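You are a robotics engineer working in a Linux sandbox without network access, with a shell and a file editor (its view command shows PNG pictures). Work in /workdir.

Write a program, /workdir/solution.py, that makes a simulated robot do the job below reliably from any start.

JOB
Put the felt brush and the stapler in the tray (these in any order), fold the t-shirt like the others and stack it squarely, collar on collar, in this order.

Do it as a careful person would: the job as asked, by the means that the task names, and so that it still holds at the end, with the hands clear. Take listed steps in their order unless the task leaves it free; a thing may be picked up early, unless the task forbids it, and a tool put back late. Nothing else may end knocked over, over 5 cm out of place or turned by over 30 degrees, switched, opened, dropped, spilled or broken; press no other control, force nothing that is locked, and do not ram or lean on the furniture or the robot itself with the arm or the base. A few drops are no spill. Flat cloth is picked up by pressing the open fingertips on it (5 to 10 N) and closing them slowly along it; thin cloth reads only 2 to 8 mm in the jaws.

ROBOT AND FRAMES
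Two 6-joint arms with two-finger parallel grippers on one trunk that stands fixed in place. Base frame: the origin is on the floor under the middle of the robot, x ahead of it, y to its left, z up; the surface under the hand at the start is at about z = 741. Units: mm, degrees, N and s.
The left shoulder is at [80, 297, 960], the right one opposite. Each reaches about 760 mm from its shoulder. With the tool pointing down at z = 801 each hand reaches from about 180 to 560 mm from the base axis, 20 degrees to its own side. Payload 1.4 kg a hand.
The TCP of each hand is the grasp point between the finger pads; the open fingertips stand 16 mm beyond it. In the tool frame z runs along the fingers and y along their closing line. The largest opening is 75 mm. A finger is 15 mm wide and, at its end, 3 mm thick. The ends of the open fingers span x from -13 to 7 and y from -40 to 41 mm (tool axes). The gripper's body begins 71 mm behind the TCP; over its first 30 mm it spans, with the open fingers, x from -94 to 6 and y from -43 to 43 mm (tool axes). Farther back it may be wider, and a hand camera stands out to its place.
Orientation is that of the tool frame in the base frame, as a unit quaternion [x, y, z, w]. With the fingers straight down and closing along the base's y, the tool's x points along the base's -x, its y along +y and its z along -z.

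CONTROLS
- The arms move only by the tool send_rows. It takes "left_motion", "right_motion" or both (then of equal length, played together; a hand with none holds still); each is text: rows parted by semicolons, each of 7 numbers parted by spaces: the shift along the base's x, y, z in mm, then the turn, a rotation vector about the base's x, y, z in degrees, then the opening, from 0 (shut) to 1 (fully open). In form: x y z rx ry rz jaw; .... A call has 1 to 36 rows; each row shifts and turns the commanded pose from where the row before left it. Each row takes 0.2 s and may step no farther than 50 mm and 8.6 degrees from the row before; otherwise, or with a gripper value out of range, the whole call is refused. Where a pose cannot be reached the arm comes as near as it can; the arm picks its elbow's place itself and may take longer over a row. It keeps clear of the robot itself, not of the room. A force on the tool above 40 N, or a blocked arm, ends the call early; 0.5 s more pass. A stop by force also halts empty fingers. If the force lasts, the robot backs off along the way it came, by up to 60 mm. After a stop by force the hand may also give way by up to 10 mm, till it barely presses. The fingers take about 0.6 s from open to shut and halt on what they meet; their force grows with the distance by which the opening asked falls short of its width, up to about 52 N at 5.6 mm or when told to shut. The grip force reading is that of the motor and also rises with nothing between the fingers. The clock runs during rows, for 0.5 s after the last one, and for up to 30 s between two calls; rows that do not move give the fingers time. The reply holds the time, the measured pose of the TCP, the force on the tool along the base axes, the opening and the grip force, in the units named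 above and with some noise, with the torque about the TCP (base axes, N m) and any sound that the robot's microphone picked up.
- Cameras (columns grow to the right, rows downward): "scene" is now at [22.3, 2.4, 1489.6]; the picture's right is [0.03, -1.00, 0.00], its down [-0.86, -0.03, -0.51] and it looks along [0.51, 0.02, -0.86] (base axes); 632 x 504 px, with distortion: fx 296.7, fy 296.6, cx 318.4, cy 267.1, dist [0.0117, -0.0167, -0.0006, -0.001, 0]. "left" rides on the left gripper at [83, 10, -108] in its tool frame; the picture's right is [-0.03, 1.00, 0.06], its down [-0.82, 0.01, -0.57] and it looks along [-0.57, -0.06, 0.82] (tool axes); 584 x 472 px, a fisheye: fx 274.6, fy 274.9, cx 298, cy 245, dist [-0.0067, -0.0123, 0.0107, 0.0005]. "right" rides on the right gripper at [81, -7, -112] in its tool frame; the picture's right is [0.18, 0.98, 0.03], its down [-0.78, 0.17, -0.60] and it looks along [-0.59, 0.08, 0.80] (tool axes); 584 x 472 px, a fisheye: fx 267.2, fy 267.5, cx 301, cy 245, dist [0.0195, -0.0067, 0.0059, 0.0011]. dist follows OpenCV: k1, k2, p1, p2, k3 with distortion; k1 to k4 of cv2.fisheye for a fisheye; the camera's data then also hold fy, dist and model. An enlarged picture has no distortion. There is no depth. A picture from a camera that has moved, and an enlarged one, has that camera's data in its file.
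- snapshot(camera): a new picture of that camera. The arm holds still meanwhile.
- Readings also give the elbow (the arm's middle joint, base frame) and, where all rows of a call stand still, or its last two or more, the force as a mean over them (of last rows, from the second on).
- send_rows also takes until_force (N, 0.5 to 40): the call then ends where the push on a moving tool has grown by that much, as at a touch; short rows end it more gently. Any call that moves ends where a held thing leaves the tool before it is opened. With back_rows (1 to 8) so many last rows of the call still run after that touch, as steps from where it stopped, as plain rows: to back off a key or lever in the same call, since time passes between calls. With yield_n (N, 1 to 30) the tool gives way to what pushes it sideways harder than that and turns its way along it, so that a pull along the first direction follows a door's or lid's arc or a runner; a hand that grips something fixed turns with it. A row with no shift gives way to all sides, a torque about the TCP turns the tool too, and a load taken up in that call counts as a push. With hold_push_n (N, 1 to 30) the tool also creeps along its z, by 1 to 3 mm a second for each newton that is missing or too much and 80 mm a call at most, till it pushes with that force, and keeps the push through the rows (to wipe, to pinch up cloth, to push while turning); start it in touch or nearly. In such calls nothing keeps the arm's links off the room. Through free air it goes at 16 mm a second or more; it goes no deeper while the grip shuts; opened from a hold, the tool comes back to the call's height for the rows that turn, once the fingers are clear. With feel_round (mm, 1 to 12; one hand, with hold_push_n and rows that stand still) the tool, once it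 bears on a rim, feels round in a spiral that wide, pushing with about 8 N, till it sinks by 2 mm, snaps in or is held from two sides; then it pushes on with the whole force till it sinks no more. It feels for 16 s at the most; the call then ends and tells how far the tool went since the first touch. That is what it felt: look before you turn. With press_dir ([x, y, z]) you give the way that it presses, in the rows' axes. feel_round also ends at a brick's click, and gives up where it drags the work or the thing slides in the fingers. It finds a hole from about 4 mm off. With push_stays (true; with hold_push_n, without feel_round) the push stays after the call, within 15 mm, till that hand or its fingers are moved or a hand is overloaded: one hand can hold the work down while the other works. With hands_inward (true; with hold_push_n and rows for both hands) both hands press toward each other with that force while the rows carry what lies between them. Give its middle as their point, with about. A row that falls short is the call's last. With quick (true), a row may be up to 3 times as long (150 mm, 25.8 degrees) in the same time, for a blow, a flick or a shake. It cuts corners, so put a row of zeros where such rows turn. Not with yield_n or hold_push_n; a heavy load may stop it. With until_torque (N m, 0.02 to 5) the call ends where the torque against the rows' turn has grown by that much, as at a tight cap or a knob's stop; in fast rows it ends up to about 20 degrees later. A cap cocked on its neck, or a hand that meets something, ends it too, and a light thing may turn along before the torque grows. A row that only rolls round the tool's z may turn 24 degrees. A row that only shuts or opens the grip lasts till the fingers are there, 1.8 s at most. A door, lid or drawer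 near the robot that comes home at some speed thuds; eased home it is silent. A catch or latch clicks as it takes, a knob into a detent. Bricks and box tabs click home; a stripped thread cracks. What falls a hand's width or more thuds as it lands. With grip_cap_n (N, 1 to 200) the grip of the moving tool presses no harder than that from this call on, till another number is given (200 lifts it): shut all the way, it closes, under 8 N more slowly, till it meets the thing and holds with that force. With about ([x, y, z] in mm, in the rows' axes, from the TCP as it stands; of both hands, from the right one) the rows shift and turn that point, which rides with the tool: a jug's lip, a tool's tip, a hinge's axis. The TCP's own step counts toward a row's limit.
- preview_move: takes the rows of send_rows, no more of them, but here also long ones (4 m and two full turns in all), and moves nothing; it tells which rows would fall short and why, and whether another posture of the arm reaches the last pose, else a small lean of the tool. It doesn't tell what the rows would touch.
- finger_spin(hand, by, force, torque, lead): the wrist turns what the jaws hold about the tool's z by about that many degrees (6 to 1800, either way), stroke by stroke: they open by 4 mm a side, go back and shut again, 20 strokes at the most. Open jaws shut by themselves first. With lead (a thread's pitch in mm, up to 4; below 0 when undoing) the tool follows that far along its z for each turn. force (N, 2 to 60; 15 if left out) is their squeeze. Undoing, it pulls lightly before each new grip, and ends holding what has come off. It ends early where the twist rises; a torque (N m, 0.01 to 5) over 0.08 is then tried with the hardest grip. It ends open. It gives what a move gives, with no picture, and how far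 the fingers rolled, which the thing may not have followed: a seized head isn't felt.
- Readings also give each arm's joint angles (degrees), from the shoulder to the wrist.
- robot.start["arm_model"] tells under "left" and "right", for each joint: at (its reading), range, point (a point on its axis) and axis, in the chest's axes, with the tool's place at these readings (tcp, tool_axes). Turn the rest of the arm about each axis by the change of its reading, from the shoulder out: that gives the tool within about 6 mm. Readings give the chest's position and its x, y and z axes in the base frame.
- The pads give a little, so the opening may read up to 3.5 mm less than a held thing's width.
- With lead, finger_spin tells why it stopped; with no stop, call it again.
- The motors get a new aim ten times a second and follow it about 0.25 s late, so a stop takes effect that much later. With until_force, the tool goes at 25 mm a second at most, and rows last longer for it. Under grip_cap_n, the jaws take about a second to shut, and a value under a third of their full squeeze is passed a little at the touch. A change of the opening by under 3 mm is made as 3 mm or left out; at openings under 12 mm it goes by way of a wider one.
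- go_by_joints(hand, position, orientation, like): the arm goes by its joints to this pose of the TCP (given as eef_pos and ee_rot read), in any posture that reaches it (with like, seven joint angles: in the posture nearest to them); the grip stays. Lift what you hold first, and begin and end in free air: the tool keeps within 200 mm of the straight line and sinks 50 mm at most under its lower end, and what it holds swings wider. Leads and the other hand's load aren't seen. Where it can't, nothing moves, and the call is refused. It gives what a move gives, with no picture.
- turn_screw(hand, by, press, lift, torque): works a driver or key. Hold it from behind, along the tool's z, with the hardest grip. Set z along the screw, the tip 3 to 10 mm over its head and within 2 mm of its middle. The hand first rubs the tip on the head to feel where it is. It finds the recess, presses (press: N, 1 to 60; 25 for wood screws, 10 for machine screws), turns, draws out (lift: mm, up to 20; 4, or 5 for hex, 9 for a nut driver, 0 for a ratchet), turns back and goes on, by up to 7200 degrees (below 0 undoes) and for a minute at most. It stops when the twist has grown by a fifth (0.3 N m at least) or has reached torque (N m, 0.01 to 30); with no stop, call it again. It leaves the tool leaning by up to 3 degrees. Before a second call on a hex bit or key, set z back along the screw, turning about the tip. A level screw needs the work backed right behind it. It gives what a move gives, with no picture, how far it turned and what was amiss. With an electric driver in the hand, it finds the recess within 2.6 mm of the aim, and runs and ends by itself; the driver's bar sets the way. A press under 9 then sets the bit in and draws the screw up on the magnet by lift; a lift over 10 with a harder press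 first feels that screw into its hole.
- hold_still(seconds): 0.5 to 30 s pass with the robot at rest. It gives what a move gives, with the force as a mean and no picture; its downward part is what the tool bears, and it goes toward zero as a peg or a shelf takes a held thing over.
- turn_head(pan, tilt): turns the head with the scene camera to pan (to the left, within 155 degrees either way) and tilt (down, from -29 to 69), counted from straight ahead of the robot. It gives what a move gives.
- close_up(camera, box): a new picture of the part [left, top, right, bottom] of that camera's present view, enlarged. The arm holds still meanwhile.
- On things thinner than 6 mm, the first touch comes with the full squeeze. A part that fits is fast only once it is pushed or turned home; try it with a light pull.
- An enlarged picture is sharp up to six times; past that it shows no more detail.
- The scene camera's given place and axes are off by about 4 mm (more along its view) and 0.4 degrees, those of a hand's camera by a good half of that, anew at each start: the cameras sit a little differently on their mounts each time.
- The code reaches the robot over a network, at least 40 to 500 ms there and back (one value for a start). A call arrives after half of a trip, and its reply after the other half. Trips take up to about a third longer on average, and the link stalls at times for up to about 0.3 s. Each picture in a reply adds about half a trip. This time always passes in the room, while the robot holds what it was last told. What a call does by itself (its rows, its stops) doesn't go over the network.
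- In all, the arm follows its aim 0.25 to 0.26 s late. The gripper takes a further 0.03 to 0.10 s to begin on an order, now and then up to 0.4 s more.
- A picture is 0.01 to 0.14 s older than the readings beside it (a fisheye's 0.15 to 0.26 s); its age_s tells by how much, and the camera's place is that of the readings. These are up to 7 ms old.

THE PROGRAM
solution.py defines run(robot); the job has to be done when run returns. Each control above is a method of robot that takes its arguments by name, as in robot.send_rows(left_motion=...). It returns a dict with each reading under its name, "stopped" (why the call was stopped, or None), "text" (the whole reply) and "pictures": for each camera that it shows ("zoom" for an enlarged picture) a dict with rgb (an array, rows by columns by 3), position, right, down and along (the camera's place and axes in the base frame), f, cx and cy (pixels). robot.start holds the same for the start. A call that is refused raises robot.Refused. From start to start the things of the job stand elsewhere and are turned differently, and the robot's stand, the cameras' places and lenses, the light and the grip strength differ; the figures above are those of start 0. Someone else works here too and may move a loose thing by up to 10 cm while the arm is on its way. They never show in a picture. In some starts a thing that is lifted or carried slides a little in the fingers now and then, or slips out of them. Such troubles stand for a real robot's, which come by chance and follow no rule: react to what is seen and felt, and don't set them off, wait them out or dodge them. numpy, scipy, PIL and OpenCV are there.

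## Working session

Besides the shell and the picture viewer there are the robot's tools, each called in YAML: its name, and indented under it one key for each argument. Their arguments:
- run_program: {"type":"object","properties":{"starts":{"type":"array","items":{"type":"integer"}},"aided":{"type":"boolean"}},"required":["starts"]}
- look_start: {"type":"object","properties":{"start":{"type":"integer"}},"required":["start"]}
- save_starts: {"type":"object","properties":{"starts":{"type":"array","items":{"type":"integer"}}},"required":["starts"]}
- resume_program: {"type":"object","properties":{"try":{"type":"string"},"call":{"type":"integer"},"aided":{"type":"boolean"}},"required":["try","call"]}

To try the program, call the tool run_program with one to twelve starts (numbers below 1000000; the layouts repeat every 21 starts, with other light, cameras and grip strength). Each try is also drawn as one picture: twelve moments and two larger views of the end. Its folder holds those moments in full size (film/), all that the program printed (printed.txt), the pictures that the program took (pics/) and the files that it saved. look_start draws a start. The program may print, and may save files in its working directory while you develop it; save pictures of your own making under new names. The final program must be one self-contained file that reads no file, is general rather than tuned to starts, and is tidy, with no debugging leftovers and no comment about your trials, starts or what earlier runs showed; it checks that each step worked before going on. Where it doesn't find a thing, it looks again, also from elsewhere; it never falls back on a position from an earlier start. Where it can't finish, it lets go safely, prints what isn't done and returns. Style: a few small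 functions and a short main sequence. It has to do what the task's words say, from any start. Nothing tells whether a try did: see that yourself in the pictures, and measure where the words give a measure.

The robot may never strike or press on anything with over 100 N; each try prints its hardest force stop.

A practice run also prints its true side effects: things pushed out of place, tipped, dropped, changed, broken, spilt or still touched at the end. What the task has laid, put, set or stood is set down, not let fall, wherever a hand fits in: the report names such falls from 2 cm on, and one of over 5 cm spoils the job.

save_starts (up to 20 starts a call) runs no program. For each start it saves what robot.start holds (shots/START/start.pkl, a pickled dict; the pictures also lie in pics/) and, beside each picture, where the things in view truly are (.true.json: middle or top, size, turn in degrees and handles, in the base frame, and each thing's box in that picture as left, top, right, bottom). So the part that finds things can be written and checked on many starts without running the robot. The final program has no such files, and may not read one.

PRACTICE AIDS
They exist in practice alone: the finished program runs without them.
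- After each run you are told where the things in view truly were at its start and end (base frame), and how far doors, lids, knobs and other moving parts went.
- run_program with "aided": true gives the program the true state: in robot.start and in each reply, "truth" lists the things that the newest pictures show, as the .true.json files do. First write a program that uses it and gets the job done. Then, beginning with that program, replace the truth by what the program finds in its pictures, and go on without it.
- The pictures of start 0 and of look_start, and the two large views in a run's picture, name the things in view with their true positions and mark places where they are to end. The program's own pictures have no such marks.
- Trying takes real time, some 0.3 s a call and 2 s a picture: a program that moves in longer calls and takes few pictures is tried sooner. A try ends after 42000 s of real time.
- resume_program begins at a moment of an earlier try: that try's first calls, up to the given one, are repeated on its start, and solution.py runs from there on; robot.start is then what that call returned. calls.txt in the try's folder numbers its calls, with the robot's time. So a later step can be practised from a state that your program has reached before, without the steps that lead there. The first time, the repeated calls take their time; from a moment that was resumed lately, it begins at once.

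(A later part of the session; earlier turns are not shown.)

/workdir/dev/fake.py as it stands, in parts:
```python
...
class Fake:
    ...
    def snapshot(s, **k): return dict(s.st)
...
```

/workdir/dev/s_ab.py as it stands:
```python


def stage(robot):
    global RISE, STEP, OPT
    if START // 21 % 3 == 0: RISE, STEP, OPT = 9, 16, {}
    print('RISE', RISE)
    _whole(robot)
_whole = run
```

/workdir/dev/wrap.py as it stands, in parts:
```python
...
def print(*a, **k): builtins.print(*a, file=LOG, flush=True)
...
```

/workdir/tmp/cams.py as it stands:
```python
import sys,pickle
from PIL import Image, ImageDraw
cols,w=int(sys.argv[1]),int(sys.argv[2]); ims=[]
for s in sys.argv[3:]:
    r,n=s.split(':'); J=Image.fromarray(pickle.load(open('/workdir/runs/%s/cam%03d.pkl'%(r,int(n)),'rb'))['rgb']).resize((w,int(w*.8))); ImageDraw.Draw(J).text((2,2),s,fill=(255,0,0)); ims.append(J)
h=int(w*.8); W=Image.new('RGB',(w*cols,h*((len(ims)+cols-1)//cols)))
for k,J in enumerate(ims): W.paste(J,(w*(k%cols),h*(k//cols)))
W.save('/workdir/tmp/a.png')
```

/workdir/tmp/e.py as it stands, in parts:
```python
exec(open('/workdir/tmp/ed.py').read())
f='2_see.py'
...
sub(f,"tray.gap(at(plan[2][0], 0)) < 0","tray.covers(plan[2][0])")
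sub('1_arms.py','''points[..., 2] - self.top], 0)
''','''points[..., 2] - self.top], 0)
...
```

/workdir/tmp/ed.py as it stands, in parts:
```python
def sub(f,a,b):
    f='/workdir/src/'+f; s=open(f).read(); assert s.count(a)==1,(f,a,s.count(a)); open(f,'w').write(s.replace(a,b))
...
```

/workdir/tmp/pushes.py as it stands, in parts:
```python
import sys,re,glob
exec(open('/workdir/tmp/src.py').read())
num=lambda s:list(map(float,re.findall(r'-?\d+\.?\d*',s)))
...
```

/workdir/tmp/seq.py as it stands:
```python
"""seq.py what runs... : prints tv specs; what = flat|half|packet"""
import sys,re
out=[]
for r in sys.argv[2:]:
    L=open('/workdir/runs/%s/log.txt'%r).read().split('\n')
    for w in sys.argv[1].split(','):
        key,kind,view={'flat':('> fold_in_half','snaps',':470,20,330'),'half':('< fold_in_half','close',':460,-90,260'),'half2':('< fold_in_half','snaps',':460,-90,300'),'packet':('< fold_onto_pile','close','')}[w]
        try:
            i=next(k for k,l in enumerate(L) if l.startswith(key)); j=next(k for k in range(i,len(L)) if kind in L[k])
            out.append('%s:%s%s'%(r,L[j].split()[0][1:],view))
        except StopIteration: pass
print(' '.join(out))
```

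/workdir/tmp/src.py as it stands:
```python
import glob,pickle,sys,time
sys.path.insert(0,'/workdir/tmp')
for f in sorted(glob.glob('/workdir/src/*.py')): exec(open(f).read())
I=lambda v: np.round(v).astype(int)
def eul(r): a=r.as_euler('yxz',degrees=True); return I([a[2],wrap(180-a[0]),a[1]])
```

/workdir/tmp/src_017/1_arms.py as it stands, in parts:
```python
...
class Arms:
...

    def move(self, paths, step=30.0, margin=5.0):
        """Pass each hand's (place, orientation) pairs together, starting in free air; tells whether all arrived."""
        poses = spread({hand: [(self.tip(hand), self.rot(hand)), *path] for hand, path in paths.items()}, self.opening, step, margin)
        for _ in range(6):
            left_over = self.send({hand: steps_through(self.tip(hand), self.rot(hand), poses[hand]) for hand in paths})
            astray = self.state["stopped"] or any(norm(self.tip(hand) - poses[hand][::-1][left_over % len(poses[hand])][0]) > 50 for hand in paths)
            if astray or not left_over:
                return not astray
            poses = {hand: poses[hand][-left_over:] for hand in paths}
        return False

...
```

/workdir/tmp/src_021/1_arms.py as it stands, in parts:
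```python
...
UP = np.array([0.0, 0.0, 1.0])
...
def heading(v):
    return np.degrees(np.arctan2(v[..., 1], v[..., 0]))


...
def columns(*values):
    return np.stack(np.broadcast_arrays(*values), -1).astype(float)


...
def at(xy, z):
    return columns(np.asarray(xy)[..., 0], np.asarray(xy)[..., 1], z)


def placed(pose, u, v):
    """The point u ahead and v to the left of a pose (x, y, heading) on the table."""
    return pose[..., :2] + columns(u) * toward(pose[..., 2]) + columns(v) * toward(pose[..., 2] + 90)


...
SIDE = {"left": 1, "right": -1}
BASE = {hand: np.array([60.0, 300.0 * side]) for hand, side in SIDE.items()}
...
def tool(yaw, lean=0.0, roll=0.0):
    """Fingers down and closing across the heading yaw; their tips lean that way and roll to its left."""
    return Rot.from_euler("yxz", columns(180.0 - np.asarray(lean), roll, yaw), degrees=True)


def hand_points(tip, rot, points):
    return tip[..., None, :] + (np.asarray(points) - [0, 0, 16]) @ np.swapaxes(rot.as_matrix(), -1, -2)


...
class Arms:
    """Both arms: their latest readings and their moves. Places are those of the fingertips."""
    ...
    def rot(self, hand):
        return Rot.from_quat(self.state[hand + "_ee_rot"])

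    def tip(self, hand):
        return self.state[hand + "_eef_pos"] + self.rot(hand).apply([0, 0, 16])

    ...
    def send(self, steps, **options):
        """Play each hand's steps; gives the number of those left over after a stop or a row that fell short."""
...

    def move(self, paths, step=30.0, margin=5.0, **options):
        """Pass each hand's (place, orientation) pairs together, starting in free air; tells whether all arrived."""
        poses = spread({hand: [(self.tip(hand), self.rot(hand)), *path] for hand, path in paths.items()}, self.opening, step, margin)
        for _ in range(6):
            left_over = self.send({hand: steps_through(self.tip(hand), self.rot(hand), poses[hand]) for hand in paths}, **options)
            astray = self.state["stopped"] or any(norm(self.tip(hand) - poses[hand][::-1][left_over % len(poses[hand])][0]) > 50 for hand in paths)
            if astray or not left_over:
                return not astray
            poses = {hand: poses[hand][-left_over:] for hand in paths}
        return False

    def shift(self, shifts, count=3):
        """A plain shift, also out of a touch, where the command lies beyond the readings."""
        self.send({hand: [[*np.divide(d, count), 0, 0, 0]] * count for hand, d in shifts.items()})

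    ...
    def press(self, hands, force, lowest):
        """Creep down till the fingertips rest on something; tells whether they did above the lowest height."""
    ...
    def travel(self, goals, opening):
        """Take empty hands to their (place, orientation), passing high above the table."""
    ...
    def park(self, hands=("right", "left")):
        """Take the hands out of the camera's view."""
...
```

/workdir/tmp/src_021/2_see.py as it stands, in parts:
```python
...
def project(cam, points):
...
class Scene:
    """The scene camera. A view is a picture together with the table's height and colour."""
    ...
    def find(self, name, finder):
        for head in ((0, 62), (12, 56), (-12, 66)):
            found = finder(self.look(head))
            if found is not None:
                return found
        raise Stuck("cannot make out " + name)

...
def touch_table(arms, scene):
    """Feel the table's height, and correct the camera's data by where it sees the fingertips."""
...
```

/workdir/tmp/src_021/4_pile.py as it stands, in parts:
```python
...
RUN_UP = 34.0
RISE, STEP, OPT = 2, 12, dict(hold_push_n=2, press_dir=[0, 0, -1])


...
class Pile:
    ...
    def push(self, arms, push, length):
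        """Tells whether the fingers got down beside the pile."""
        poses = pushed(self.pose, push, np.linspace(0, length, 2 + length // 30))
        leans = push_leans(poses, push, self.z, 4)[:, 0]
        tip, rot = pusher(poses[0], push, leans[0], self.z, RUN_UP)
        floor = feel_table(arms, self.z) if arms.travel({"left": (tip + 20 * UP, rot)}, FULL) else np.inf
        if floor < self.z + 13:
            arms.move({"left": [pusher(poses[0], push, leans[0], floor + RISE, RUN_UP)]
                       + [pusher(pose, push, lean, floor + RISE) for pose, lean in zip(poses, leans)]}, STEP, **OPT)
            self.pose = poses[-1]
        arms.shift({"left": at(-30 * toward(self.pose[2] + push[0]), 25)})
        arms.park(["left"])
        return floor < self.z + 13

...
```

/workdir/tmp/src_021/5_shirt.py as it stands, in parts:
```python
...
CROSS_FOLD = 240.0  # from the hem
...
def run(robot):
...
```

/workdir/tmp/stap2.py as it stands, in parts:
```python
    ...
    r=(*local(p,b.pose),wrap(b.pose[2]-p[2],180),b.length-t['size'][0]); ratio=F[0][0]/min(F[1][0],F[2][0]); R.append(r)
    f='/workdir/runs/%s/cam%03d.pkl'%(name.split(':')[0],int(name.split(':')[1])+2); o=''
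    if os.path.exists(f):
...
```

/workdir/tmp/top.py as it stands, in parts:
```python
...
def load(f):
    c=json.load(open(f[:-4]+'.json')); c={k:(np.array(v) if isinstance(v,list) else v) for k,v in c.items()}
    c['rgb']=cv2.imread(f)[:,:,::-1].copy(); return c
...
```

```bash
cd /workdir && cat > tmp/pinches.py <<'E'
import sys,re,glob
for d in sorted(glob.glob('/workdir/runs/%s*'%sys.argv[1])):
    L=open(d+'/log.txt').read().split('\n'); o=[]
    for i,l in enumerate(L):
        if l.startswith('> pinch'):
            W={'l':[],'r':[]}
            for x in L[i+1:]:
                if not x.startswith('  #'): break
                for h,w in re.findall(r'\| ([lr]) n2 [^|]*? w([\d.]+)',x):
                    if float(w)<20: W[h].append(w)
            o.append('l %-16s r %-16s'%(','.join(W['l']),','.join(W['r'])))
    print(d[-12:],' || '.join(o))
E
python3 tmp/pinches.py 017; python3 tmp/pinches.py 021
python3 - <<'E'
s=open('/workdir/tmp/seq.py').read()
s=s.replace("j=next(k for k in range(i,len(L)) if kind in L[k])","j=next(k for k in (range(i,0,-1) if w=='flat' else range(i,len(L))) if kind in L[k])").replace(":470,20,330",":440,110,310")
open('/workdir/tmp/seq.py','w').write(s)
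E
python3 tmp/tv.py tmp/a.png 4 400 $(python3 tmp/seq.py flat,half 021_start198 021_start218 021_start243 021_start189 021_start191 021_start300)
```

```text
017_start189 l 3.6              r 2.2              || l 8.0              r 5.8             
017_start191 l 3.5              r 3.0              || l 4.2,6.5          r 4.0             
017_start198 l 3.4              r 2.5              || l 3.6,6.2          r 4.1             
017_start207 l 3.8              r 1.9              || l 5.7              r 5.1             
017_start217 l 3.0              r 3.5              || l 4.5,5.8          r 5.5             
017_start218 l 5.5              r 0.0,3.0          || l 4.4,6.7          r 5.2             
017_start221 l 3.0              r 4.3              || l 5.9              r 5.9             
017_start227 l 3.3              r 3.3              || l 5.1              r 3.4             
017_start234 l 3.2              r 3.6              || l 5.8              r 4.7             
017_start235 l 4.0              r 3.2              || l 5.8              r 4.0             
017_start243 l 3.4              r 0.0,3.1         
017_start251 l 4.8              r 3.2              || l 4.6,6.4          r 3.0             
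021_start189 l 2.6              r 2.0              || l 5.6              r 6.4             
021_start191 l 3.2              r 3.0              || l 6.0              r 5.5             
021_start198 l 4.2              r 1.5              || l 5.5              r 5.2             
021_start217 l 3.0              r 4.2              || l 4.2,6.2          r 6.5             
021_start218 l 3.3              r 0.0,3.3          || l 5.2              r 5.2             
021_start227 l 3.4              r 3.3              || l 5.1              r 3.9             
021_start243 l 3.4              r 0.0,2.9          || l 4.4,5.1          r 5.3             
021_start274 l 4.0              r 3.4              || l 6.5              r 6.7             
021_start286 l 3.1              r 3.4              || l 5.3              r 6.7             
021_start299 l 3.6              r 3.4              || l 5.0              r 6.2             
021_start300 l 3.1              r 3.4              || l 6.2              r 7.0             
021_start329 l 3.1              r 3.6              || l 5.0              r 6.1             
```

View /workdir/tmp/a.png

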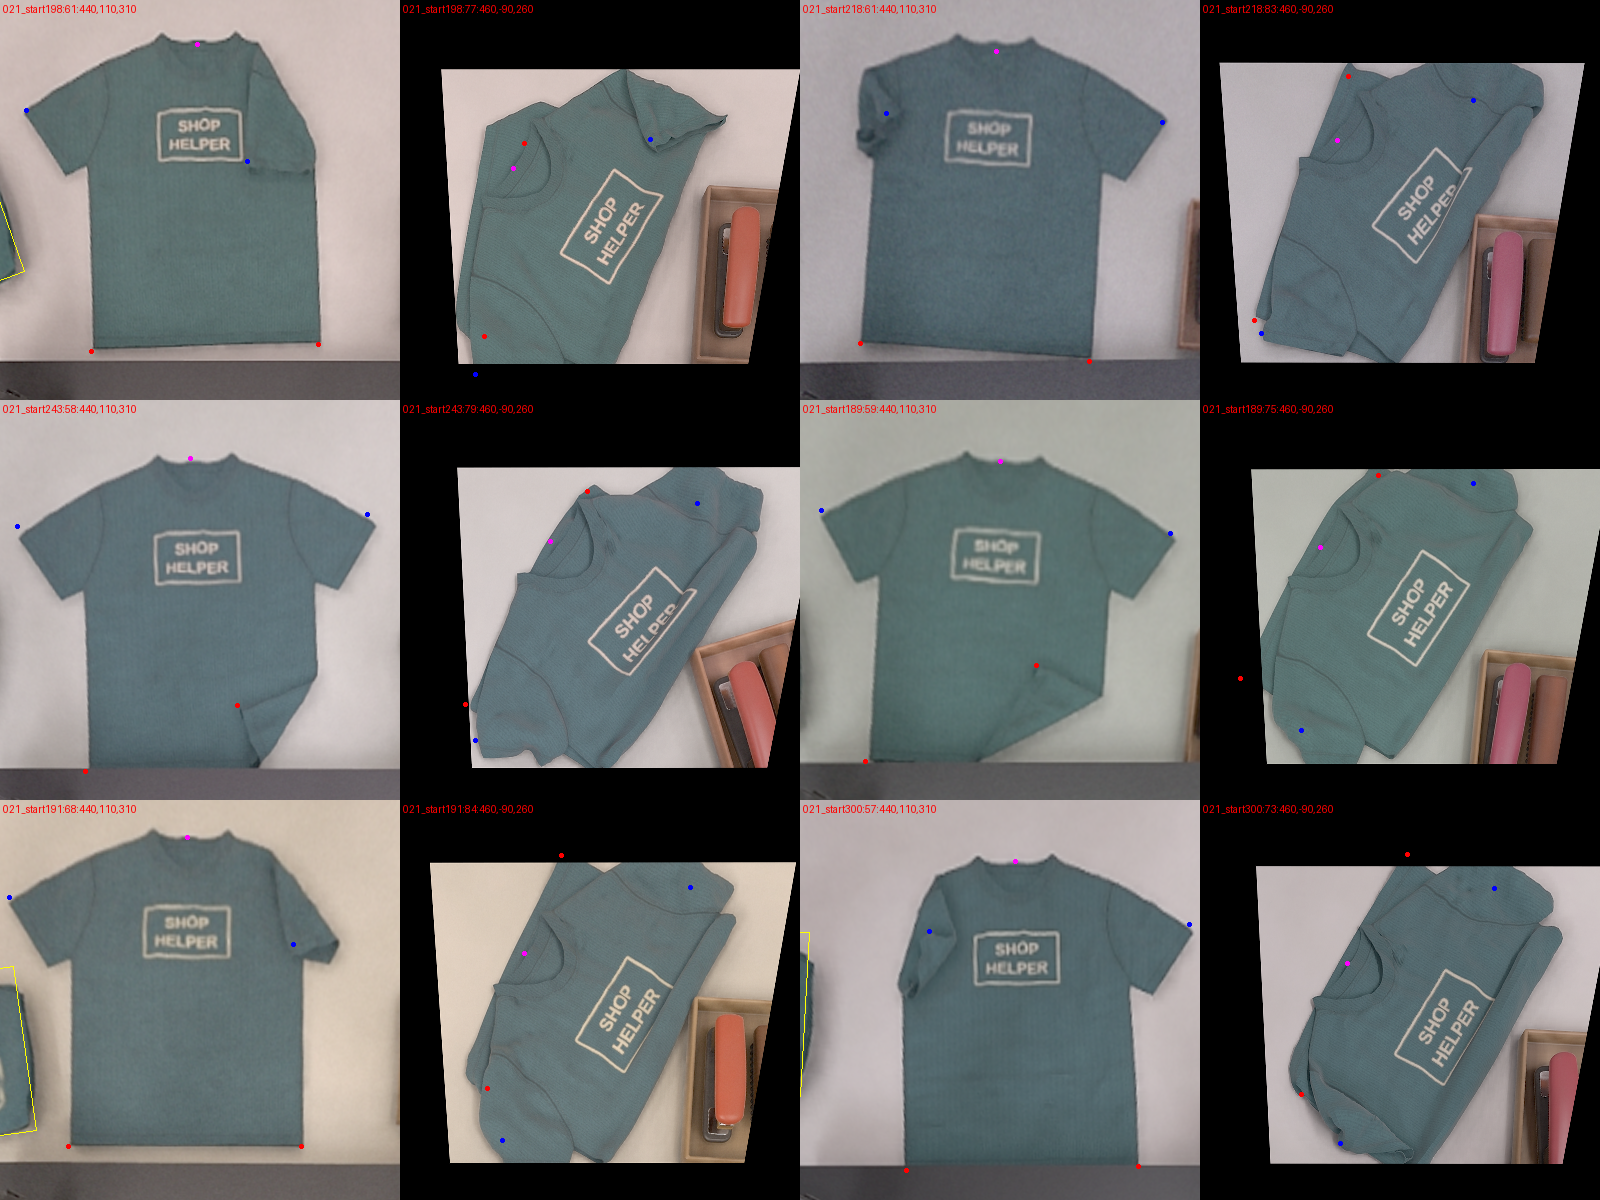

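```bash
cd /workdir && python3 - <<'E'
exec(open('/workdir/tmp/ed.py').read())
sub('4_pile.py','RISE, STEP, OPT = 2, 12, dict(hold_push_n=2, press_dir=[0, 0, -1])\n','UNLOADING = 9.0  # a rise by this out of a touch leaves the fingertips just above the table\n')
sub('4_pile.py','floor + RISE, RUN_UP','floor + UNLOADING, RUN_UP')
sub('4_pile.py','floor + RISE) for pose, lean in zip(poses, leans)]}, STEP, **OPT)','floor + UNLOADING) for pose, lean in zip(poses, leans)]}, 16)')
sub('1_arms.py','margin=5.0, **options):','margin=5.0):')
sub('1_arms.py','for hand in paths}, **options)\n','for hand in paths})\n')
E
rm dev/s_ab.py; cat > dev/s_level.py <<'E'


def stage(robot):
    arms, scene = Arms(robot), Scene(robot)
    arms.park()
    touch_table(arms, scene)
    tray, hem, stack = scene.find("x", find_layout)
    across = {hand: 140.0 * side for hand, side in SIDE.items()}
    start, z = at(placed(hem, CROSS_FOLD, 0), hem[2]), scene.z
    yaw = {hand: max(start[2] - 90, heading(placed(start, 0, v) - BASE[hand]) - 100) for hand, v in across.items()}
    xy = {hand: placed(start, 0, v) for hand, v in across.items()}
    arms.travel({h: (at(xy[h], z + 35), tool(yaw[h])) for h in SIDE}, 75)

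    def report(tag):
        for h in SIDE:
            e = hand_points(arms.tip(h), arms.rot(h), [[0, -39, 16], [0, 39, 16]])[:, 2] - z
            print('LEV', h[0], tag, 'roll %.1f' % arms.rot(h).as_euler('yxz', degrees=True)[1], 'ends %.1f %.1f' % tuple(e),
                  'Fz %.1f' % arms.state[h + '_force'][2], 'Mx %.2f' % arms.rot(h).inv().apply(arms.state[h + '_moment'])[0])
    for roll in (-9, -5, 0, 5, 9, -9, 9):
        arms.move({h: [(at(xy[h], z + 30), tool(yaw[h], 0, roll)), (at(xy[h], z + 8), tool(yaw[h], 0, roll))] for h in SIDE}, 15)
        arms.press(SIDE, 7, z - 25)
        report(roll)
        if roll == 0:
            for h in SIDE: robot.snapshot(camera=h)
        arms.shift({h: 35 * UP for h in SIDE}, 2)
    arms.move({h: [(at(xy[h], z + 30), tool(yaw[h], 0, 6)), (at(xy[h], z + 8), tool(yaw[h], 0, 6))] for h in SIDE}, 15)
    arms.press(SIDE, 7, z - 25)
    report('before')
    for k in range(2):
        arms.send({h: [[0] * 6] * 10 for h in SIDE}, hold_push_n=10, press_dir=[0, 0, -1], yield_n=1)
        report('yield')
    arms.shift({h: 45 * UP for h in SIDE}, 2)
E
./build.sh level
```

```text
1011 solution.py
```

run_program:
  starts: [218,243,286]
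  aided: true

```text
start 218: the program ran to its end; ended at 103 s after 61 calls; force stops 0; side effects: none; picture: runs/022_start218/film.png
truly, at the start (base frame, mm): felt brush middle [531.0, -222.0, 750.0], turned 85.0 degrees; tray top [312.0, -240.0, 737.0], turned 85.0 degrees; stapler middle [680.0, 580.0, 748.0], turned -128.0 degrees; t-shirt middle [465.0, 131.0, 735.0], its own corners (two of the hem, then the upper outer ends) [[222.0, 334.0, 734.0], [193.0, -29.0, 735.0], [574.0, -146.0, 734.0], [568.0, 283.0, 761.0]], the middle of its top edge [686.0, 119.0, 734.0], 100% lying open; folded t-shirt middle [355.0, 572.0, 763.0], turned -95.0 degrees; folded t-shirt middle [364.0, 572.0, 742.0], turned -98.0 degrees; tray middle [312.0, -240.0, 746.0], turned -95.0 degrees
truly, at the end (base frame, mm): felt brush middle [531.0, -222.0, 750.0], turned 85.0 degrees; tray top [312.0, -240.0, 737.0], turned 85.0 degrees; t-shirt middle [464.0, 131.0, 735.0], its own corners (two of the hem, then the upper outer ends) [[221.0, 334.0, 734.0], [194.0, -30.0, 736.0], [572.0, -147.0, 734.0], [567.0, 287.0, 764.0]], the middle of its top edge [687.0, 119.0, 734.0], 100% lying open; tray middle [312.0, -240.0, 746.0], turned -95.0 degrees; folded t-shirt middle [355.0, 572.0, 763.0], turned -95.0 degrees; folded t-shirt middle [364.0, 572.0, 742.0], turned -98.0 degrees
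truly, parts that move: stapler arm turns from 0 (shut) to 9 (open) degrees: -0 at the start, -0 to -0 on the way, -0 at the end

start 243: the program ran to its end; ended at 92 s after 55 calls; force stops 0; side effects: none; picture: runs/022_start243/film.png
truly, at the start (base frame, mm): felt brush middle [549.0, -239.0, 761.0], turned 39.0 degrees; tray top [307.0, -300.0, 750.0], turned 107.0 degrees; stapler middle [668.0, 548.0, 761.0], turned -70.0 degrees; t-shirt middle [443.0, 119.0, 747.0], its own corners (two of the hem, then the upper outer ends) [[175.0, 290.0, 746.0], [273.0, 50.0, 761.0], [578.0, -152.0, 747.0], [558.0, 396.0, 747.0]], the middle of its top edge [665.0, 126.0, 746.0], 100% lying open; tray middle [307.0, -300.0, 760.0], turned -73.0 degrees; folded t-shirt middle [370.0, 547.0, 776.0], turned -93.0 degrees; folded t-shirt middle [379.0, 545.0, 755.0], turned -96.0 degrees
truly, at the end (base frame, mm): felt brush middle [549.0, -239.0, 761.0], turned 39.0 degrees; tray top [307.0, -300.0, 750.0], turned 107.0 degrees; t-shirt middle [442.0, 119.0, 747.0], its own corners (two of the hem, then the upper outer ends) [[175.0, 289.0, 746.0], [273.0, 49.0, 762.0], [576.0, -151.0, 747.0], [558.0, 396.0, 747.0]], the middle of its top edge [665.0, 126.0, 746.0], 100% lying open; folded t-shirt middle [370.0, 547.0, 776.0], turned -93.0 degrees; tray middle [307.0, -300.0, 760.0], turned -73.0 degrees; folded t-shirt middle [379.0, 545.0, 755.0], turned -96.0 degrees
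truly, parts that move: stapler arm turns from 0 (shut) to 9 (open) degrees: -0 at the start, -0 to -0 on the way, -0 at the end

start 286: the program ran to its end; ended at 90 s after 57 calls; force stops 0; side effects: none; picture: runs/022_start286/film.png
truly, at the start (base frame, mm): felt brush middle [494.0, -365.0, 762.0], turned -139.0 degrees; tray top [284.0, -362.0, 750.0], turned 85.0 degrees; stapler middle [687.0, 368.0, 760.0], turned -141.0 degrees; t-shirt middle [447.0, 28.0, 748.0], its own corners (two of the hem, then the upper outer ends) [[201.0, 227.0, 747.0], [176.0, -137.0, 748.0], [574.0, -206.0, 758.0], [594.0, 290.0, 747.0]], the middle of its top edge [669.0, 9.0, 747.0], 100% lying open; folded t-shirt middle [417.0, 454.0, 776.0], turned -97.0 degrees; folded t-shirt middle [426.0, 454.0, 755.0], turned -100.0 degrees; tray middle [284.0, -362.0, 758.0], turned -95.0 degrees
truly, at the end (base frame, mm): felt brush middle [494.0, -365.0, 762.0], turned -139.0 degrees; tray top [284.0, -362.0, 750.0], turned 85.0 degrees; t-shirt middle [447.0, 28.0, 748.0], its own corners (two of the hem, then the upper outer ends) [[202.0, 228.0, 747.0], [176.0, -136.0, 750.0], [574.0, -206.0, 758.0], [594.0, 290.0, 748.0]], the middle of its top edge [669.0, 9.0, 747.0], 100% lying open; tray middle [284.0, -362.0, 758.0], turned -95.0 degrees; folded t-shirt middle [417.0, 454.0, 776.0], turned -97.0 degrees; folded t-shirt middle [426.0, 454.0, 755.0], turned -100.0 degrees; stapler arm middle [686.0, 367.0, 785.0], turned to -0.0 degrees (shut 0.0, open 9.0)
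truly, parts that move: stapler arm turns from 0 (shut) to 9 (open) degrees: -0 at the start, -0 to -0 on the way, -0 at the end
```

```bash
cd /workdir && for r in runs/022_*; do echo $r; paste <(grep 'LEV l' $r/log.txt | cut -c5-) <(grep 'LEV r' $r/log.txt | cut -c5-); done
```

```text
runs/022_start218
l -9 roll -8.7 ends 9.4 -2.4 Fz 5.3 Mx -0.21	r -9 roll -8.8 ends 18.6 6.6 Fz 5.7 Mx -0.13
l -5 roll -3.9 ends 2.0 -3.3 Fz 5.6 Mx -0.18	r -5 roll -3.2 ends 11.9 7.6 Fz 6.8 Mx -0.08
l 0 roll 0.8 ends -0.9 0.2 Fz 7.3 Mx 0.19	r 0 roll 1.8 ends 5.7 8.1 Fz 5.4 Mx -0.04
l 5 roll 5.9 ends -1.4 6.5 Fz 5.1 Mx 0.17	r 5 roll 6.4 ends 3.8 12.5 Fz 4.5 Mx 0.22
l 9 roll 9.8 ends -2.3 11.0 Fz 6.7 Mx 0.29	r 9 roll 10.5 ends 5.0 19.2 Fz 7.1 Mx 0.25
l -9 roll -8.2 ends 8.5 -2.6 Fz 4.9 Mx -0.16	r -9 roll -7.6 ends 18.0 7.8 Fz 5.8 Mx -0.08
l 9 roll 9.7 ends -2.4 10.8 Fz 7.0 Mx 0.31	r 9 roll 10.2 ends 5.1 18.9 Fz 5.7 Mx 0.28
l before roll 6.7 ends -1.7 7.4 Fz 5.3 Mx 0.19	r before roll 7.0 ends 4.2 13.7 Fz 4.9 Mx 0.22
l yield roll 4.8 ends -1.7 4.7 Fz 10.8 Mx 0.37	r yield roll 5.4 ends 1.9 9.2 Fz 9.6 Mx 0.41
l yield roll 2.6 ends -1.7 1.8 Fz 11.6 Mx 0.38	r yield roll 4.6 ends 1.3 7.7 Fz 12.8 Mx 0.08
runs/022_start243
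l -9 roll -8.8 ends 16.2 4.2 Fz 7.5 Mx -0.16	r -9 roll -9.1 ends 20.2 7.8 Fz 5.0 Mx -0.07
l -5 roll -4.3 ends 10.3 4.4 Fz 7.1 Mx -0.15	r -5 roll -3.3 ends 15.4 10.9 Fz 5.8 Mx -0.07
l 0 roll 1.0 ends 3.5 4.9 Fz 6.9 Mx 0.07	r 0 roll 1.7 ends 11.1 13.5 Fz 5.7 Mx -0.09
l 5 roll 5.6 ends 3.6 11.2 Fz 8.2 Mx 0.37	r 5 roll 7.0 ends 6.9 16.4 Fz 5.1 Mx -0.02
l 9 roll 9.8 ends 4.2 17.5 Fz 7.5 Mx 0.35	r 9 roll 10.1 ends 7.6 21.3 Fz 6.6 Mx 0.36
l -9 roll -8.0 ends 15.0 4.2 Fz 6.1 Mx -0.18	r -9 roll -7.4 ends 18.7 8.6 Fz 6.2 Mx -0.09
l 9 roll 9.3 ends 4.2 16.8 Fz 8.4 Mx 0.36	r 9 roll 10.4 ends 7.4 21.5 Fz 7.2 Mx 0.34
l before roll 6.7 ends 3.9 13.1 Fz 7.1 Mx 0.37	r before roll 7.4 ends 6.4 16.5 Fz 5.9 Mx 0.18
l yield roll 4.2 ends 3.2 8.9 Fz 11.1 Mx 0.45	r yield roll 7.3 ends 4.9 14.8 Fz 9.8 Mx 0.14
l yield roll 1.5 ends 2.9 4.9 Fz 12.2 Mx 0.42	r yield roll 7.0 ends 4.7 14.3 Fz 11.4 Mx 0.09
runs/022_start286
l -9 roll -8.6 ends 11.3 -0.3 Fz 6.6 Mx -0.23	r -9 roll -8.5 ends 14.1 2.5 Fz 6.8 Mx -0.20
l -5 roll -3.6 ends 3.7 -1.2 Fz 5.6 Mx -0.21	r -5 roll -3.4 ends 7.2 2.5 Fz 7.2 Mx -0.17
l 0 roll 0.9 ends 0.7 2.0 Fz 7.8 Mx 0.20	r 0 roll 1.0 ends 2.0 3.4 Fz 8.6 Mx 0.19
l 5 roll 5.6 ends 0.5 8.1 Fz 4.5 Mx 0.20	r 5 roll 6.0 ends 2.3 10.5 Fz 4.4 Mx 0.18
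l 9 roll 9.9 ends -0.3 13.1 Fz 4.4 Mx 0.28	r 9 roll 9.8 ends 2.5 15.8 Fz 7.3 Mx 0.30
l -9 roll -7.9 ends 10.7 -0.1 Fz 5.3 Mx -0.19	r -9 roll -7.8 ends 13.0 2.5 Fz 6.5 Mx -0.19
l 9 roll 9.8 ends -0.5 12.8 Fz 5.7 Mx 0.24	r 9 roll 10.1 ends 2.7 16.4 Fz 6.3 Mx 0.29
l before roll 6.7 ends -0.2 8.9 Fz 6.2 Mx 0.25	r before roll 6.8 ends 2.5 11.8 Fz 7.0 Mx 0.30
l yield roll 4.9 ends -0.2 6.5 Fz 10.4 Mx 0.36	r yield roll 4.7 ends 1.6 8.0 Fz 10.9 Mx 0.45
l yield roll 2.7 ends 0.1 3.8 Fz 12.1 Mx 0.37	r yield roll 2.1 ends 1.4 4.3 Fz 10.2 Mx 0.43
```

```bash
cd /workdir; for s in 243 218 198 286; do echo == $s; awk '/^> pinch/{f=1} /^< pinch/{exit} f' runs/021_start$s/log.txt | cut -c1-170; done; ls runs/022_start243/cam*; python3 tmp/cams.py 3 500 $(for s in 218 243 286; do echo 022_start$s:$(grep 'snaps right' runs/022_start$s/log.txt | sed 's/ *#\([0-9]*\).*/\1/'); done)
```

```text
== 243
> pinch (742.3, {l:([406 280], R(-87,0,0)), r:([421 -35.7], R(-64,0,0))}, (48, 60, 72, 72), {l:1.3, r:1.3})
  #59 t129.9 r248 send_ | l n33 [406 283 775] R(-87,0,0) F[-2  1  2] w48.5 | r n33 [423 -37.1 780] R(-64,-0,1) F[2 1 1] w47.9 
  #60 t131.3 r262 send_ | l n3 [407 280 747] R(-88,-0,-0) F[-3  1  5] w48.3 | r n3 [421 -34.5 752] R(-64,-0,-0) F[3 1 7] w47.8 
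  #61 t132.6 r305 send_ | l n3 [407 281 746] R(-87,-0,-0) F[-2  0  7] w48.3 | r n3 [421 -34.4 752] R(-64,-0,-0) F[ 2 -1  8] w47.8 
  #62 t138.4 r477 send_ | l n1 [413 282 746] R(-88,-1,1) F[-2  0 10] w3.4 | r n1 [430 -27.8 749] R(-64,-1,3) F[ 1  0 10] w0.0 
  #63 t139.6 r510 send_ | l n2 [404 280 766] R(-88,-0,-0) F[ 1  0 -2] w3.4 | r n2 [415 -37.5 759] R(-64,-0,-1) F[ 0 -1  0] w0.0 
  #64 t140.9 r534 send_ | r n1 [418 -36.6 762] R(-64,-0,-1) F[ 0 -1  0] w47.8 
  #65 t142.3 r562 send_ | r n3 [423 -34.6 754] R(-64,-0,1) F[-6 -4  5] w59.7 
  #66 t143.7 r602 send_ | r n3 [423 -33.1 753] R(-63,-0,1) F[-2 -3  7] w59.7 
  #67 t146.1 r674 send_ | r n1 [430 -26.7 750] R(-64,-1,3) F[-1 -1  7] w2.9 
  #68 t147.2 r707 send_ | r n2 [419 -33.5 764] R(-64,-1,0) F[ 2  1 -2] w2.9 
== 218
> pinch (734.4, {l:([446 295], R(-92,0,0)), r:([433 -20.2], R(-63,0,0))}, (48, 60, 72, 72), {l:1.3, r:1.3})
  #62 t133.6 r140 send_ | l n33 [446 295 768] R(-92,0,0) F[-3  1  2] w47.4 | r n33 [434 -19.5 770] R(-63,-0,0) F[0 0 1] w47.7 
  #63 t134.9 r154 send_ | l n3 [446 295 734] R(-92,-0,-0) F[-1  0  2] w47.4 | r n3 [434 -19.4 741] R(-64,-0,0) F[0 0 4] w47.7 
  #64 t136.3 r196 send_ | l n3 [445 296 733] R(-92,-0,-0) F[-2  1  7] w47.7 | r n3 [434 -19.3 740] R(-63,-0,0) F[-3 -1  6] w47.7 
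  #65 t138.6 r271 send_ | l n1 [447 297 732] R(-92,-1,0) F[-2 -1  8] w3.3 | r n1 [441 -14.0 739] R(-63,-0,2) F[-2 -1  7] w0.0 
  #66 t139.9 r310 send_ | l n2 [444 295 754] R(-92,-0,-0) F[ 0 -1 -2] w3.3 | r n2 [429 -22.6 751] R(-63,-0,-1) F[-5 -2 -1] w0.0 
  #67 t141.3 r343 send_ | r n1 [431 -21.4 754] R(-63,-0,-0) F[ 0  0 -1] w48.1 
  #68 t142.6 r378 send_ | r n3 [437 -18.3 742] R(-63,0,1) F[-3 -2  3] w60.3 
  #69 t144.0 r418 send_ | r n3 [437 -17.1 741] R(-63,0,1) F[-1 -1  4] w59.9 
  #70 t145.3 r458 send_ | r n3 [438 -16.5 741] R(-63,0,1) F[-2 -1  6] w59.9 
  #71 t147.5 r523 send_ | r n1 [449 -7.6 739] R(-63,-1,4) F[ 0 -1  9] w3.3 
  #72 t148.7 r557 send_ | r n2 [434 -17.4 750] R(-63,-0,0) F[-1  0 -2] w3.3 
== 198
> pinch (733.6, {l:([450 268], R(-87,0,0)), r:([464 -47.9], R(-68,0,0))}, (48, 60, 72, 72), {l:1.3, r:1.3})
  #62 t131.5 r179 send_ | l n32 [450 269 765] R(-87,-0,0) F[2 0 2] w47.7 | r n32 [464 -50.1 768] R(-68,-0,0) F[0 1 1] w47.7 
  #63 t132.9 r194 send_ | l n3 [452 268 734] R(-87,0,-0) F[-1 -1  2] w47.7 | r n3 [466 -47.2 739] R(-68,-0,0) F[-4 -2  5] w47.6 
  #64 t134.2 r228 send_ | l n3 [451 268 733] R(-87,0,-0) F[-1  0  6] w47.7 | r n3 [466 -47.0 739] R(-68,-0,1) F[ 2 -1  5] w47.6 
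  #65 t140.0 r405 send_ | l n1 [452 270 731] R(-87,-0,0) F[-4  0 10] w4.3 | r n1 [478 -39.4 737] R(-68,-1,3) F[-1 -2  9] w1.5 
  #66 t141.1 r441 send_ | l n2 [448 269 751] R(-87,-0,-1) F[ 0  0 -1] w4.2 | r n2 [464 -47.2 742] R(-68,-1,-0) F[ 6  4 -2] w1.5 
== 286
> pinch (745.2, {l:([438 187], R(-94,0,0)), r:([417 -128], R(-74,0,0))}, (48, 60, 72, 72), {l:1.3, r:1.3})
  #58 t118.5 r192 send_ | l n30 [442 182 776] R(-93,-0,0) F[-2  1  2] w48.2 | r n30 [418 -129 779] R(-74,-0,1) F[ 1 -1  2] w47.9 
  #59 t119.8 r204 send_ | l n3 [436 188 748] R(-94,0,0) F[ 0 -1  1] w48.2 | r n3 [418 -127 748] R(-74,-0,0) F[2 0 3] w47.9 
  #60 t121.2 r244 send_ | l n3 [436 187 746] R(-94,0,0) F[-5  2  6] w48.2 | r n3 [418 -127 748] R(-74,-0,0) F[-2 -2  6] w47.9 
  #61 t122.4 r282 send_ | l n3 [437 187 746] R(-94,0,0) F[-2  1  8] w48.2 | r n3 [418 -126 747] R(-74,-0,0) F[-2 -1  7] w47.9 
  #62 t125.0 r372 send_ | l n1 [438 188 744] R(-94,-1,0) F[-3  0  9] w3.1 | r n1 [423 -121 747] R(-74,-1,1) F[-2 -1  8] w3.4 
  #63 t126.1 r409 send_ | l n2 [435 190 764] R(-94,-0,-0) F[ 1 -1 -2] w3.1 | r n2 [415 -123 765] R(-74,-1,-0) F[ 1  1 -2] w3.4 
runs/022_start243/cam003.pkl
runs/022_start243/cam009.pkl
runs/022_start243/cam016.pkl
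runs/022_start243/cam019.pkl
runs/022_start243/cam031.pkl
runs/022_start243/cam032.pkl
```

View /workdir/tmp/a.png

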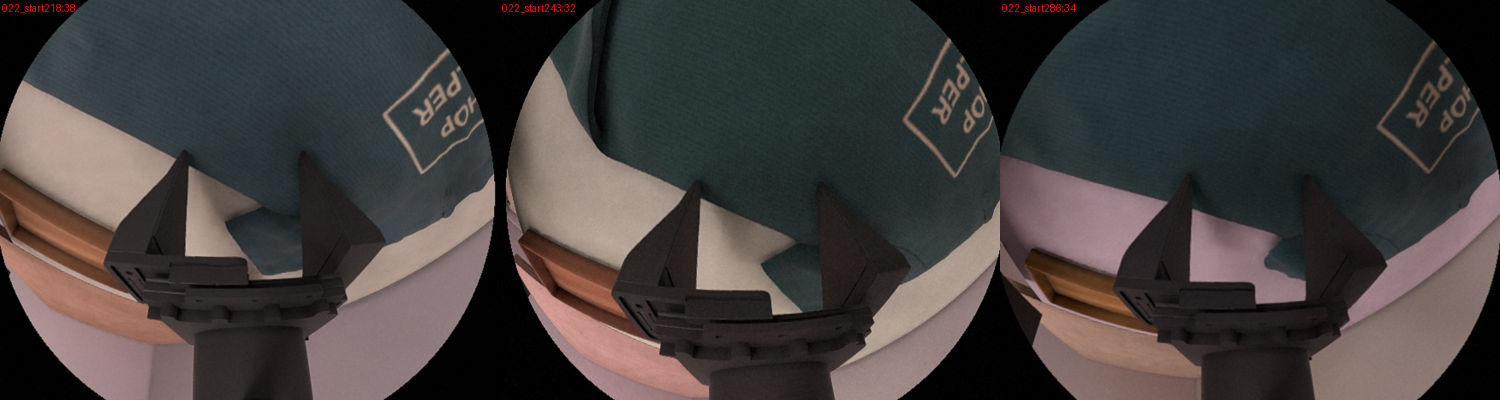

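```bash
cd /workdir && cat > tmp/handtop.py <<'E'
"""handtop.py cols run:call ... : hand picture seen from above around the fingertips (1 px = 0.5 mm, grid 20 mm), with true shirt edges"""
import sys,pickle,glob
exec(open('/workdir/tmp/src.py').read())
from PIL import Image, ImageDraw
ims=[]
for spec in sys.argv[2:]:
    r,c,x,y,z=spec.replace(',',':').split(':'); x,y,z=map(float,(x,y,z)); h,size=80,320
    cam=pickle.load(open('/workdir/runs/%s/cam%03d.pkl'%(r,int(c)),'rb'))
    g=columns(*np.meshgrid(np.linspace(x+h,x-h,size),np.linspace(y+h,y-h,size),indexing='ij'))
    uv=project(cam,at(g,z)).astype(np.float32)
    im=cv2.remap(np.float32(cam['rgb']),uv[...,0],uv[...,1],cv2.INTER_CUBIC); J=Image.fromarray(np.uint8((im.clip(0,255)/255)**0.5*255)); D=ImageDraw.Draw(J)
    for a in range(0,size,40):
        for b in range(0,size,40): D.ellipse([a-1,b-1,a+1,b+1],fill='red' if a==b==160 else 'yellow')
    D.text((3,3),spec,fill='red'); ims.append(J)
n=int(sys.argv[1]); W=Image.new('RGB',(320*n,320*((len(ims)+n-1)//n)))
for k,i in enumerate(ims): W.paste(i,(320*(k%n),320*(k//n)))
W.save('/workdir/tmp/a.png')
E
python3 - <<'E'
import re,subprocess
S=[]
for h,H in (('r','right'),('l','left')):
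  for s in (218,243,286):
    L=open('/workdir/runs/022_start%d/log.txt'%s).read().split('\n'); i=next(k for k,l in enumerate(L) if 'snaps '+H in l)
    j=next(k for k in range(i,0,-1) if '| %s n'%h in L[k]); p=re.search(r'\| %s n\d+ \[(.*?)\]'%h,L[j]).group(1).split()
    S.append('022_start%d:%s:%s'%(s,L[i].split()[0][1:],','.join(p)))
subprocess.run(['python3','/workdir/tmp/handtop.py','3']+S)
E
```

```text
(no output)
```

View /workdir/tmp/a.png

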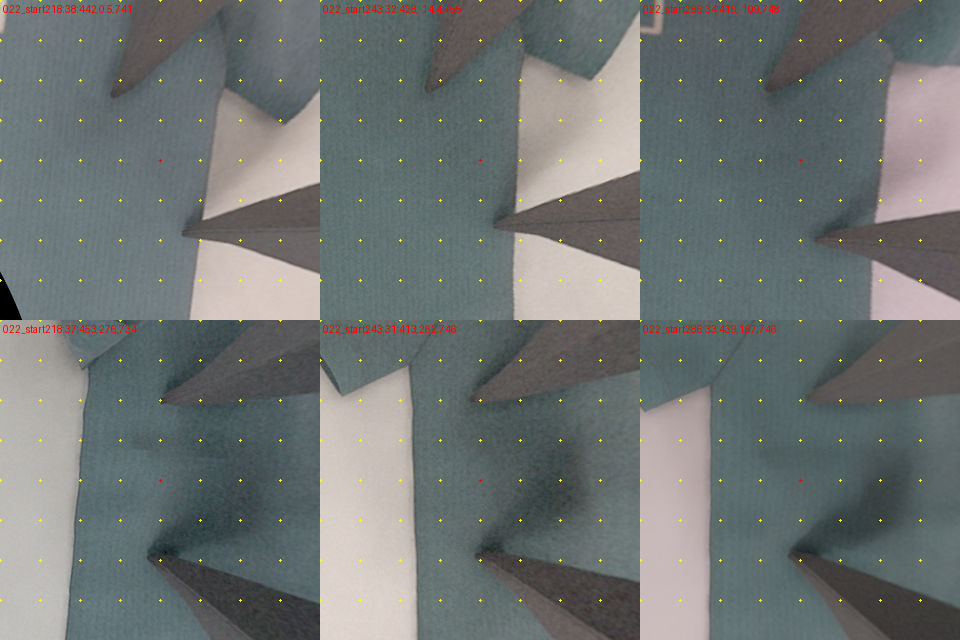

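```bash
cd /workdir; python3 - <<'E'
import glob,re,pickle
exec(open('/workdir/tmp/src.py').read())
num=lambda s:list(map(float,re.findall(r'-?\d+\.?\d*',s)))
for d in sorted(glob.glob('/workdir/runs/021_*')):
    L=open(d+'/log.txt').read().split('\n'); o=[]
    for i,l in enumerate(L):
        if l.startswith('= find_fingertips') and 'None' not in l:
            cam=pickle.load(open(d+'/cam%03d.pkl'%int(L[i-1].split()[0][1:]),'rb')); tip=np.array(num(re.search(r'n\d+ \[(.*?)\]',L[i-2]).group(1))); px=np.array(num(l)[:2])
            s=optimize.least_squares(lambda e:project(cam,tip+[*e,0])-px,[0,0]).x; o.append('%s%s'%(I(tip[:2]),I(s)))
    print(d[-3:],*o,'|',*[re.search(r'offset (.*) cpu',l).group(1) for l in L if l.startswith('= seen_offset')])
E
grep -c . runs/022_start243/log.txt; sed -n 30,48p runs/022_start243/log.txt | cut -c1-200
```

```text
189 [503 419][-13 -13] [ 386 -123][ -2 -12] | [2.5 -4.9 0.0] [-1.2 2.2 0.0] [0.5 8.0 0.0]
191 [508 406][-4 -3] [ 416 -126][-6 -7] | [0.5 -2.5 0.0] [-0.1 2.5 0.0] [-0.0 2.5 0.0] [0.2 8.0 0.0]
198 [293 344][-1  0] [ 493 -151][-1 -7] | [4.2 -3.5 0.0] [1.7 1.8 -2.5] [0.3 10.5 0.0]
217 [396 358][6 3] [ 456 -150][ 4 -4] | [-3.3 4.4 -5.0] [15.3 -4.7 0.0] [0.0 0.0 0.0]
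218 [506 411][-1  9] [ 415 -112][  4 -12] | [5.5 -0.6 -2.5] [0.0 0.0 -2.5] [-0.0 13.5 0.0]
227 [469 467][-5  0] [ 292 -161][-4  0] | [10.3 1.8 -5.0] [13.3 2.4 -5.5] [0.9 5.4 -2.5] [-0.4 13.5 0.0]
243 [298 364][ -5 -10] [ 295 -146][-10 -21] | [6.7 -8.0 0.0] [-4.7 -1.7 0.0] [0.9 31.5 0.0]
274 [291 305][1 4] [ 475 -180][0 0] | [-2.4 -0.8 0.0] [4.7 2.8 0.0] [0.0 0.0 0.0]
286 [294 301][0 1] [ 407 -225][ 4 -5] | [0.0 0.0 0.0] [1.6 -1.9 -2.5] [0.0 3.0 0.0]
299 [457 315][2 4] [ 351 -170][ 3 -7] | [0.0 0.0 0.0] [0.0 0.0 0.0] [-0.1 13.0 0.0]
300 [295 338][-6  1] [ 504 -256][-6 -2] | [-5.8 8.7 0.0] [0.2 2.5 0.0] [-0.2 5.5 0.0]
329 [294 320][-5 -3] [ 401 -225][-7 -4] | [-2.0 -1.6 -5.0] [2.5 -7.6 0.0] [0.0 0.0 0.0]
85
  #20 t43.2 r34 send_ | l n32 [410 263 779] R(-87,0,0) F[2 0 0] w75.0 | r n32 [425 -15.1 780] R(-62,0,1) F[1 2 1] w75.0 
  #21 t45.0 r42 send_ | l n4 [407 263 753] R(-88,-0,-9) F[-1 -1  4] w74.8 | r n4 [422 -17.1 757] R(-62,-0,-9) F[5 2 2] w75.0 
  #22 t46.4 r61 send_ | l n3 [408 263 752] R(-88,-0,-9) F[-1 -1  8] w74.8 | r n3 [422 -17.4 756] R(-62,-0,-9) F[-1 -2  5] w74.8 
LEV l -9 roll -8.8 ends 16.2 4.2 Fz 7.5 Mx -0.16
LEV r -9 roll -9.1 ends 20.2 7.8 Fz 5.0 Mx -0.07
  #23 t47.6 r75 send_ | l n2 [405 264 776] R(-88,-0,-9) F[ 0 -1  0] w75.0 | r n2 [417 -20.0 770] R(-62,0,-11) F[-7 -5  0] w75.0 
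  #24 t49.0 r79 send_ | l n3 [412 261 755] R(-87,0,-5) F[-1  0  0] w75.0 | r n3 [426 -15.1 759] R(-62,-0,-4) F[4 2 1] w75.0 
  #25 t50.4 r104 send_ | l n3 [413 261 750] R(-87,0,-4) F[-1  1  4] w75.0 | r n3 [427 -15.0 756] R(-62,-0,-4) F[1 1 3] w75.0 
  #26 t51.8 r126 send_ | l n3 [413 261 750] R(-87,0,-4) F[-3 -1  7] w74.8 | r n3 [428 -14.5 755] R(-62,-0,-3) F[2 1 6] w74.8 
LEV l -5 roll -4.3 ends 10.3 4.4 Fz 7.1 Mx -0.15
LEV r -5 roll -3.3 ends 15.4 10.9 Fz 5.8 Mx -0.07
  #27 t52.9 r142 send_ | l n2 [409 261 771] R(-87,-0,-5) F[ 3  0 -2] w75.0 | r n2 [422 -19.1 768] R(-62,-0,-5) F[ 0  0 -1] w75.0 
  #28 t54.3 r145 send_ | l n3 [413 262 754] R(-87,0,1) F[4 0 0] w75.0 | r n3 [427 -14.9 760] R(-62,0,1) F[1 2 1] w75.0 
  #29 t55.7 r160 send_ | l n3 [413 262 747] R(-87,1,1) F[-3  0  2] w75.0 | r n3 [428 -14.7 755] R(-62,0,1) F[-1  0  2] w75.0 
  #30 t57.0 r181 send_ | l n3 [413 262 746] R(-87,0,1) F[-2  0  7] w75.0 | r n3 [428 -14.4 755] R(-62,0,2) F[0 0 6] w75.0 
LEV l 0 roll 1.0 ends 3.5 4.9 Fz 6.9 Mx 0.07
LEV r 0 roll 1.7 ends 11.1 13.5 Fz 5.7 Mx -0.09
  #31 t-1.0 r187 snaps left [T t-shir [442 119 747] y90 top764]
  #32 t-1.0 r193 snaps right
```

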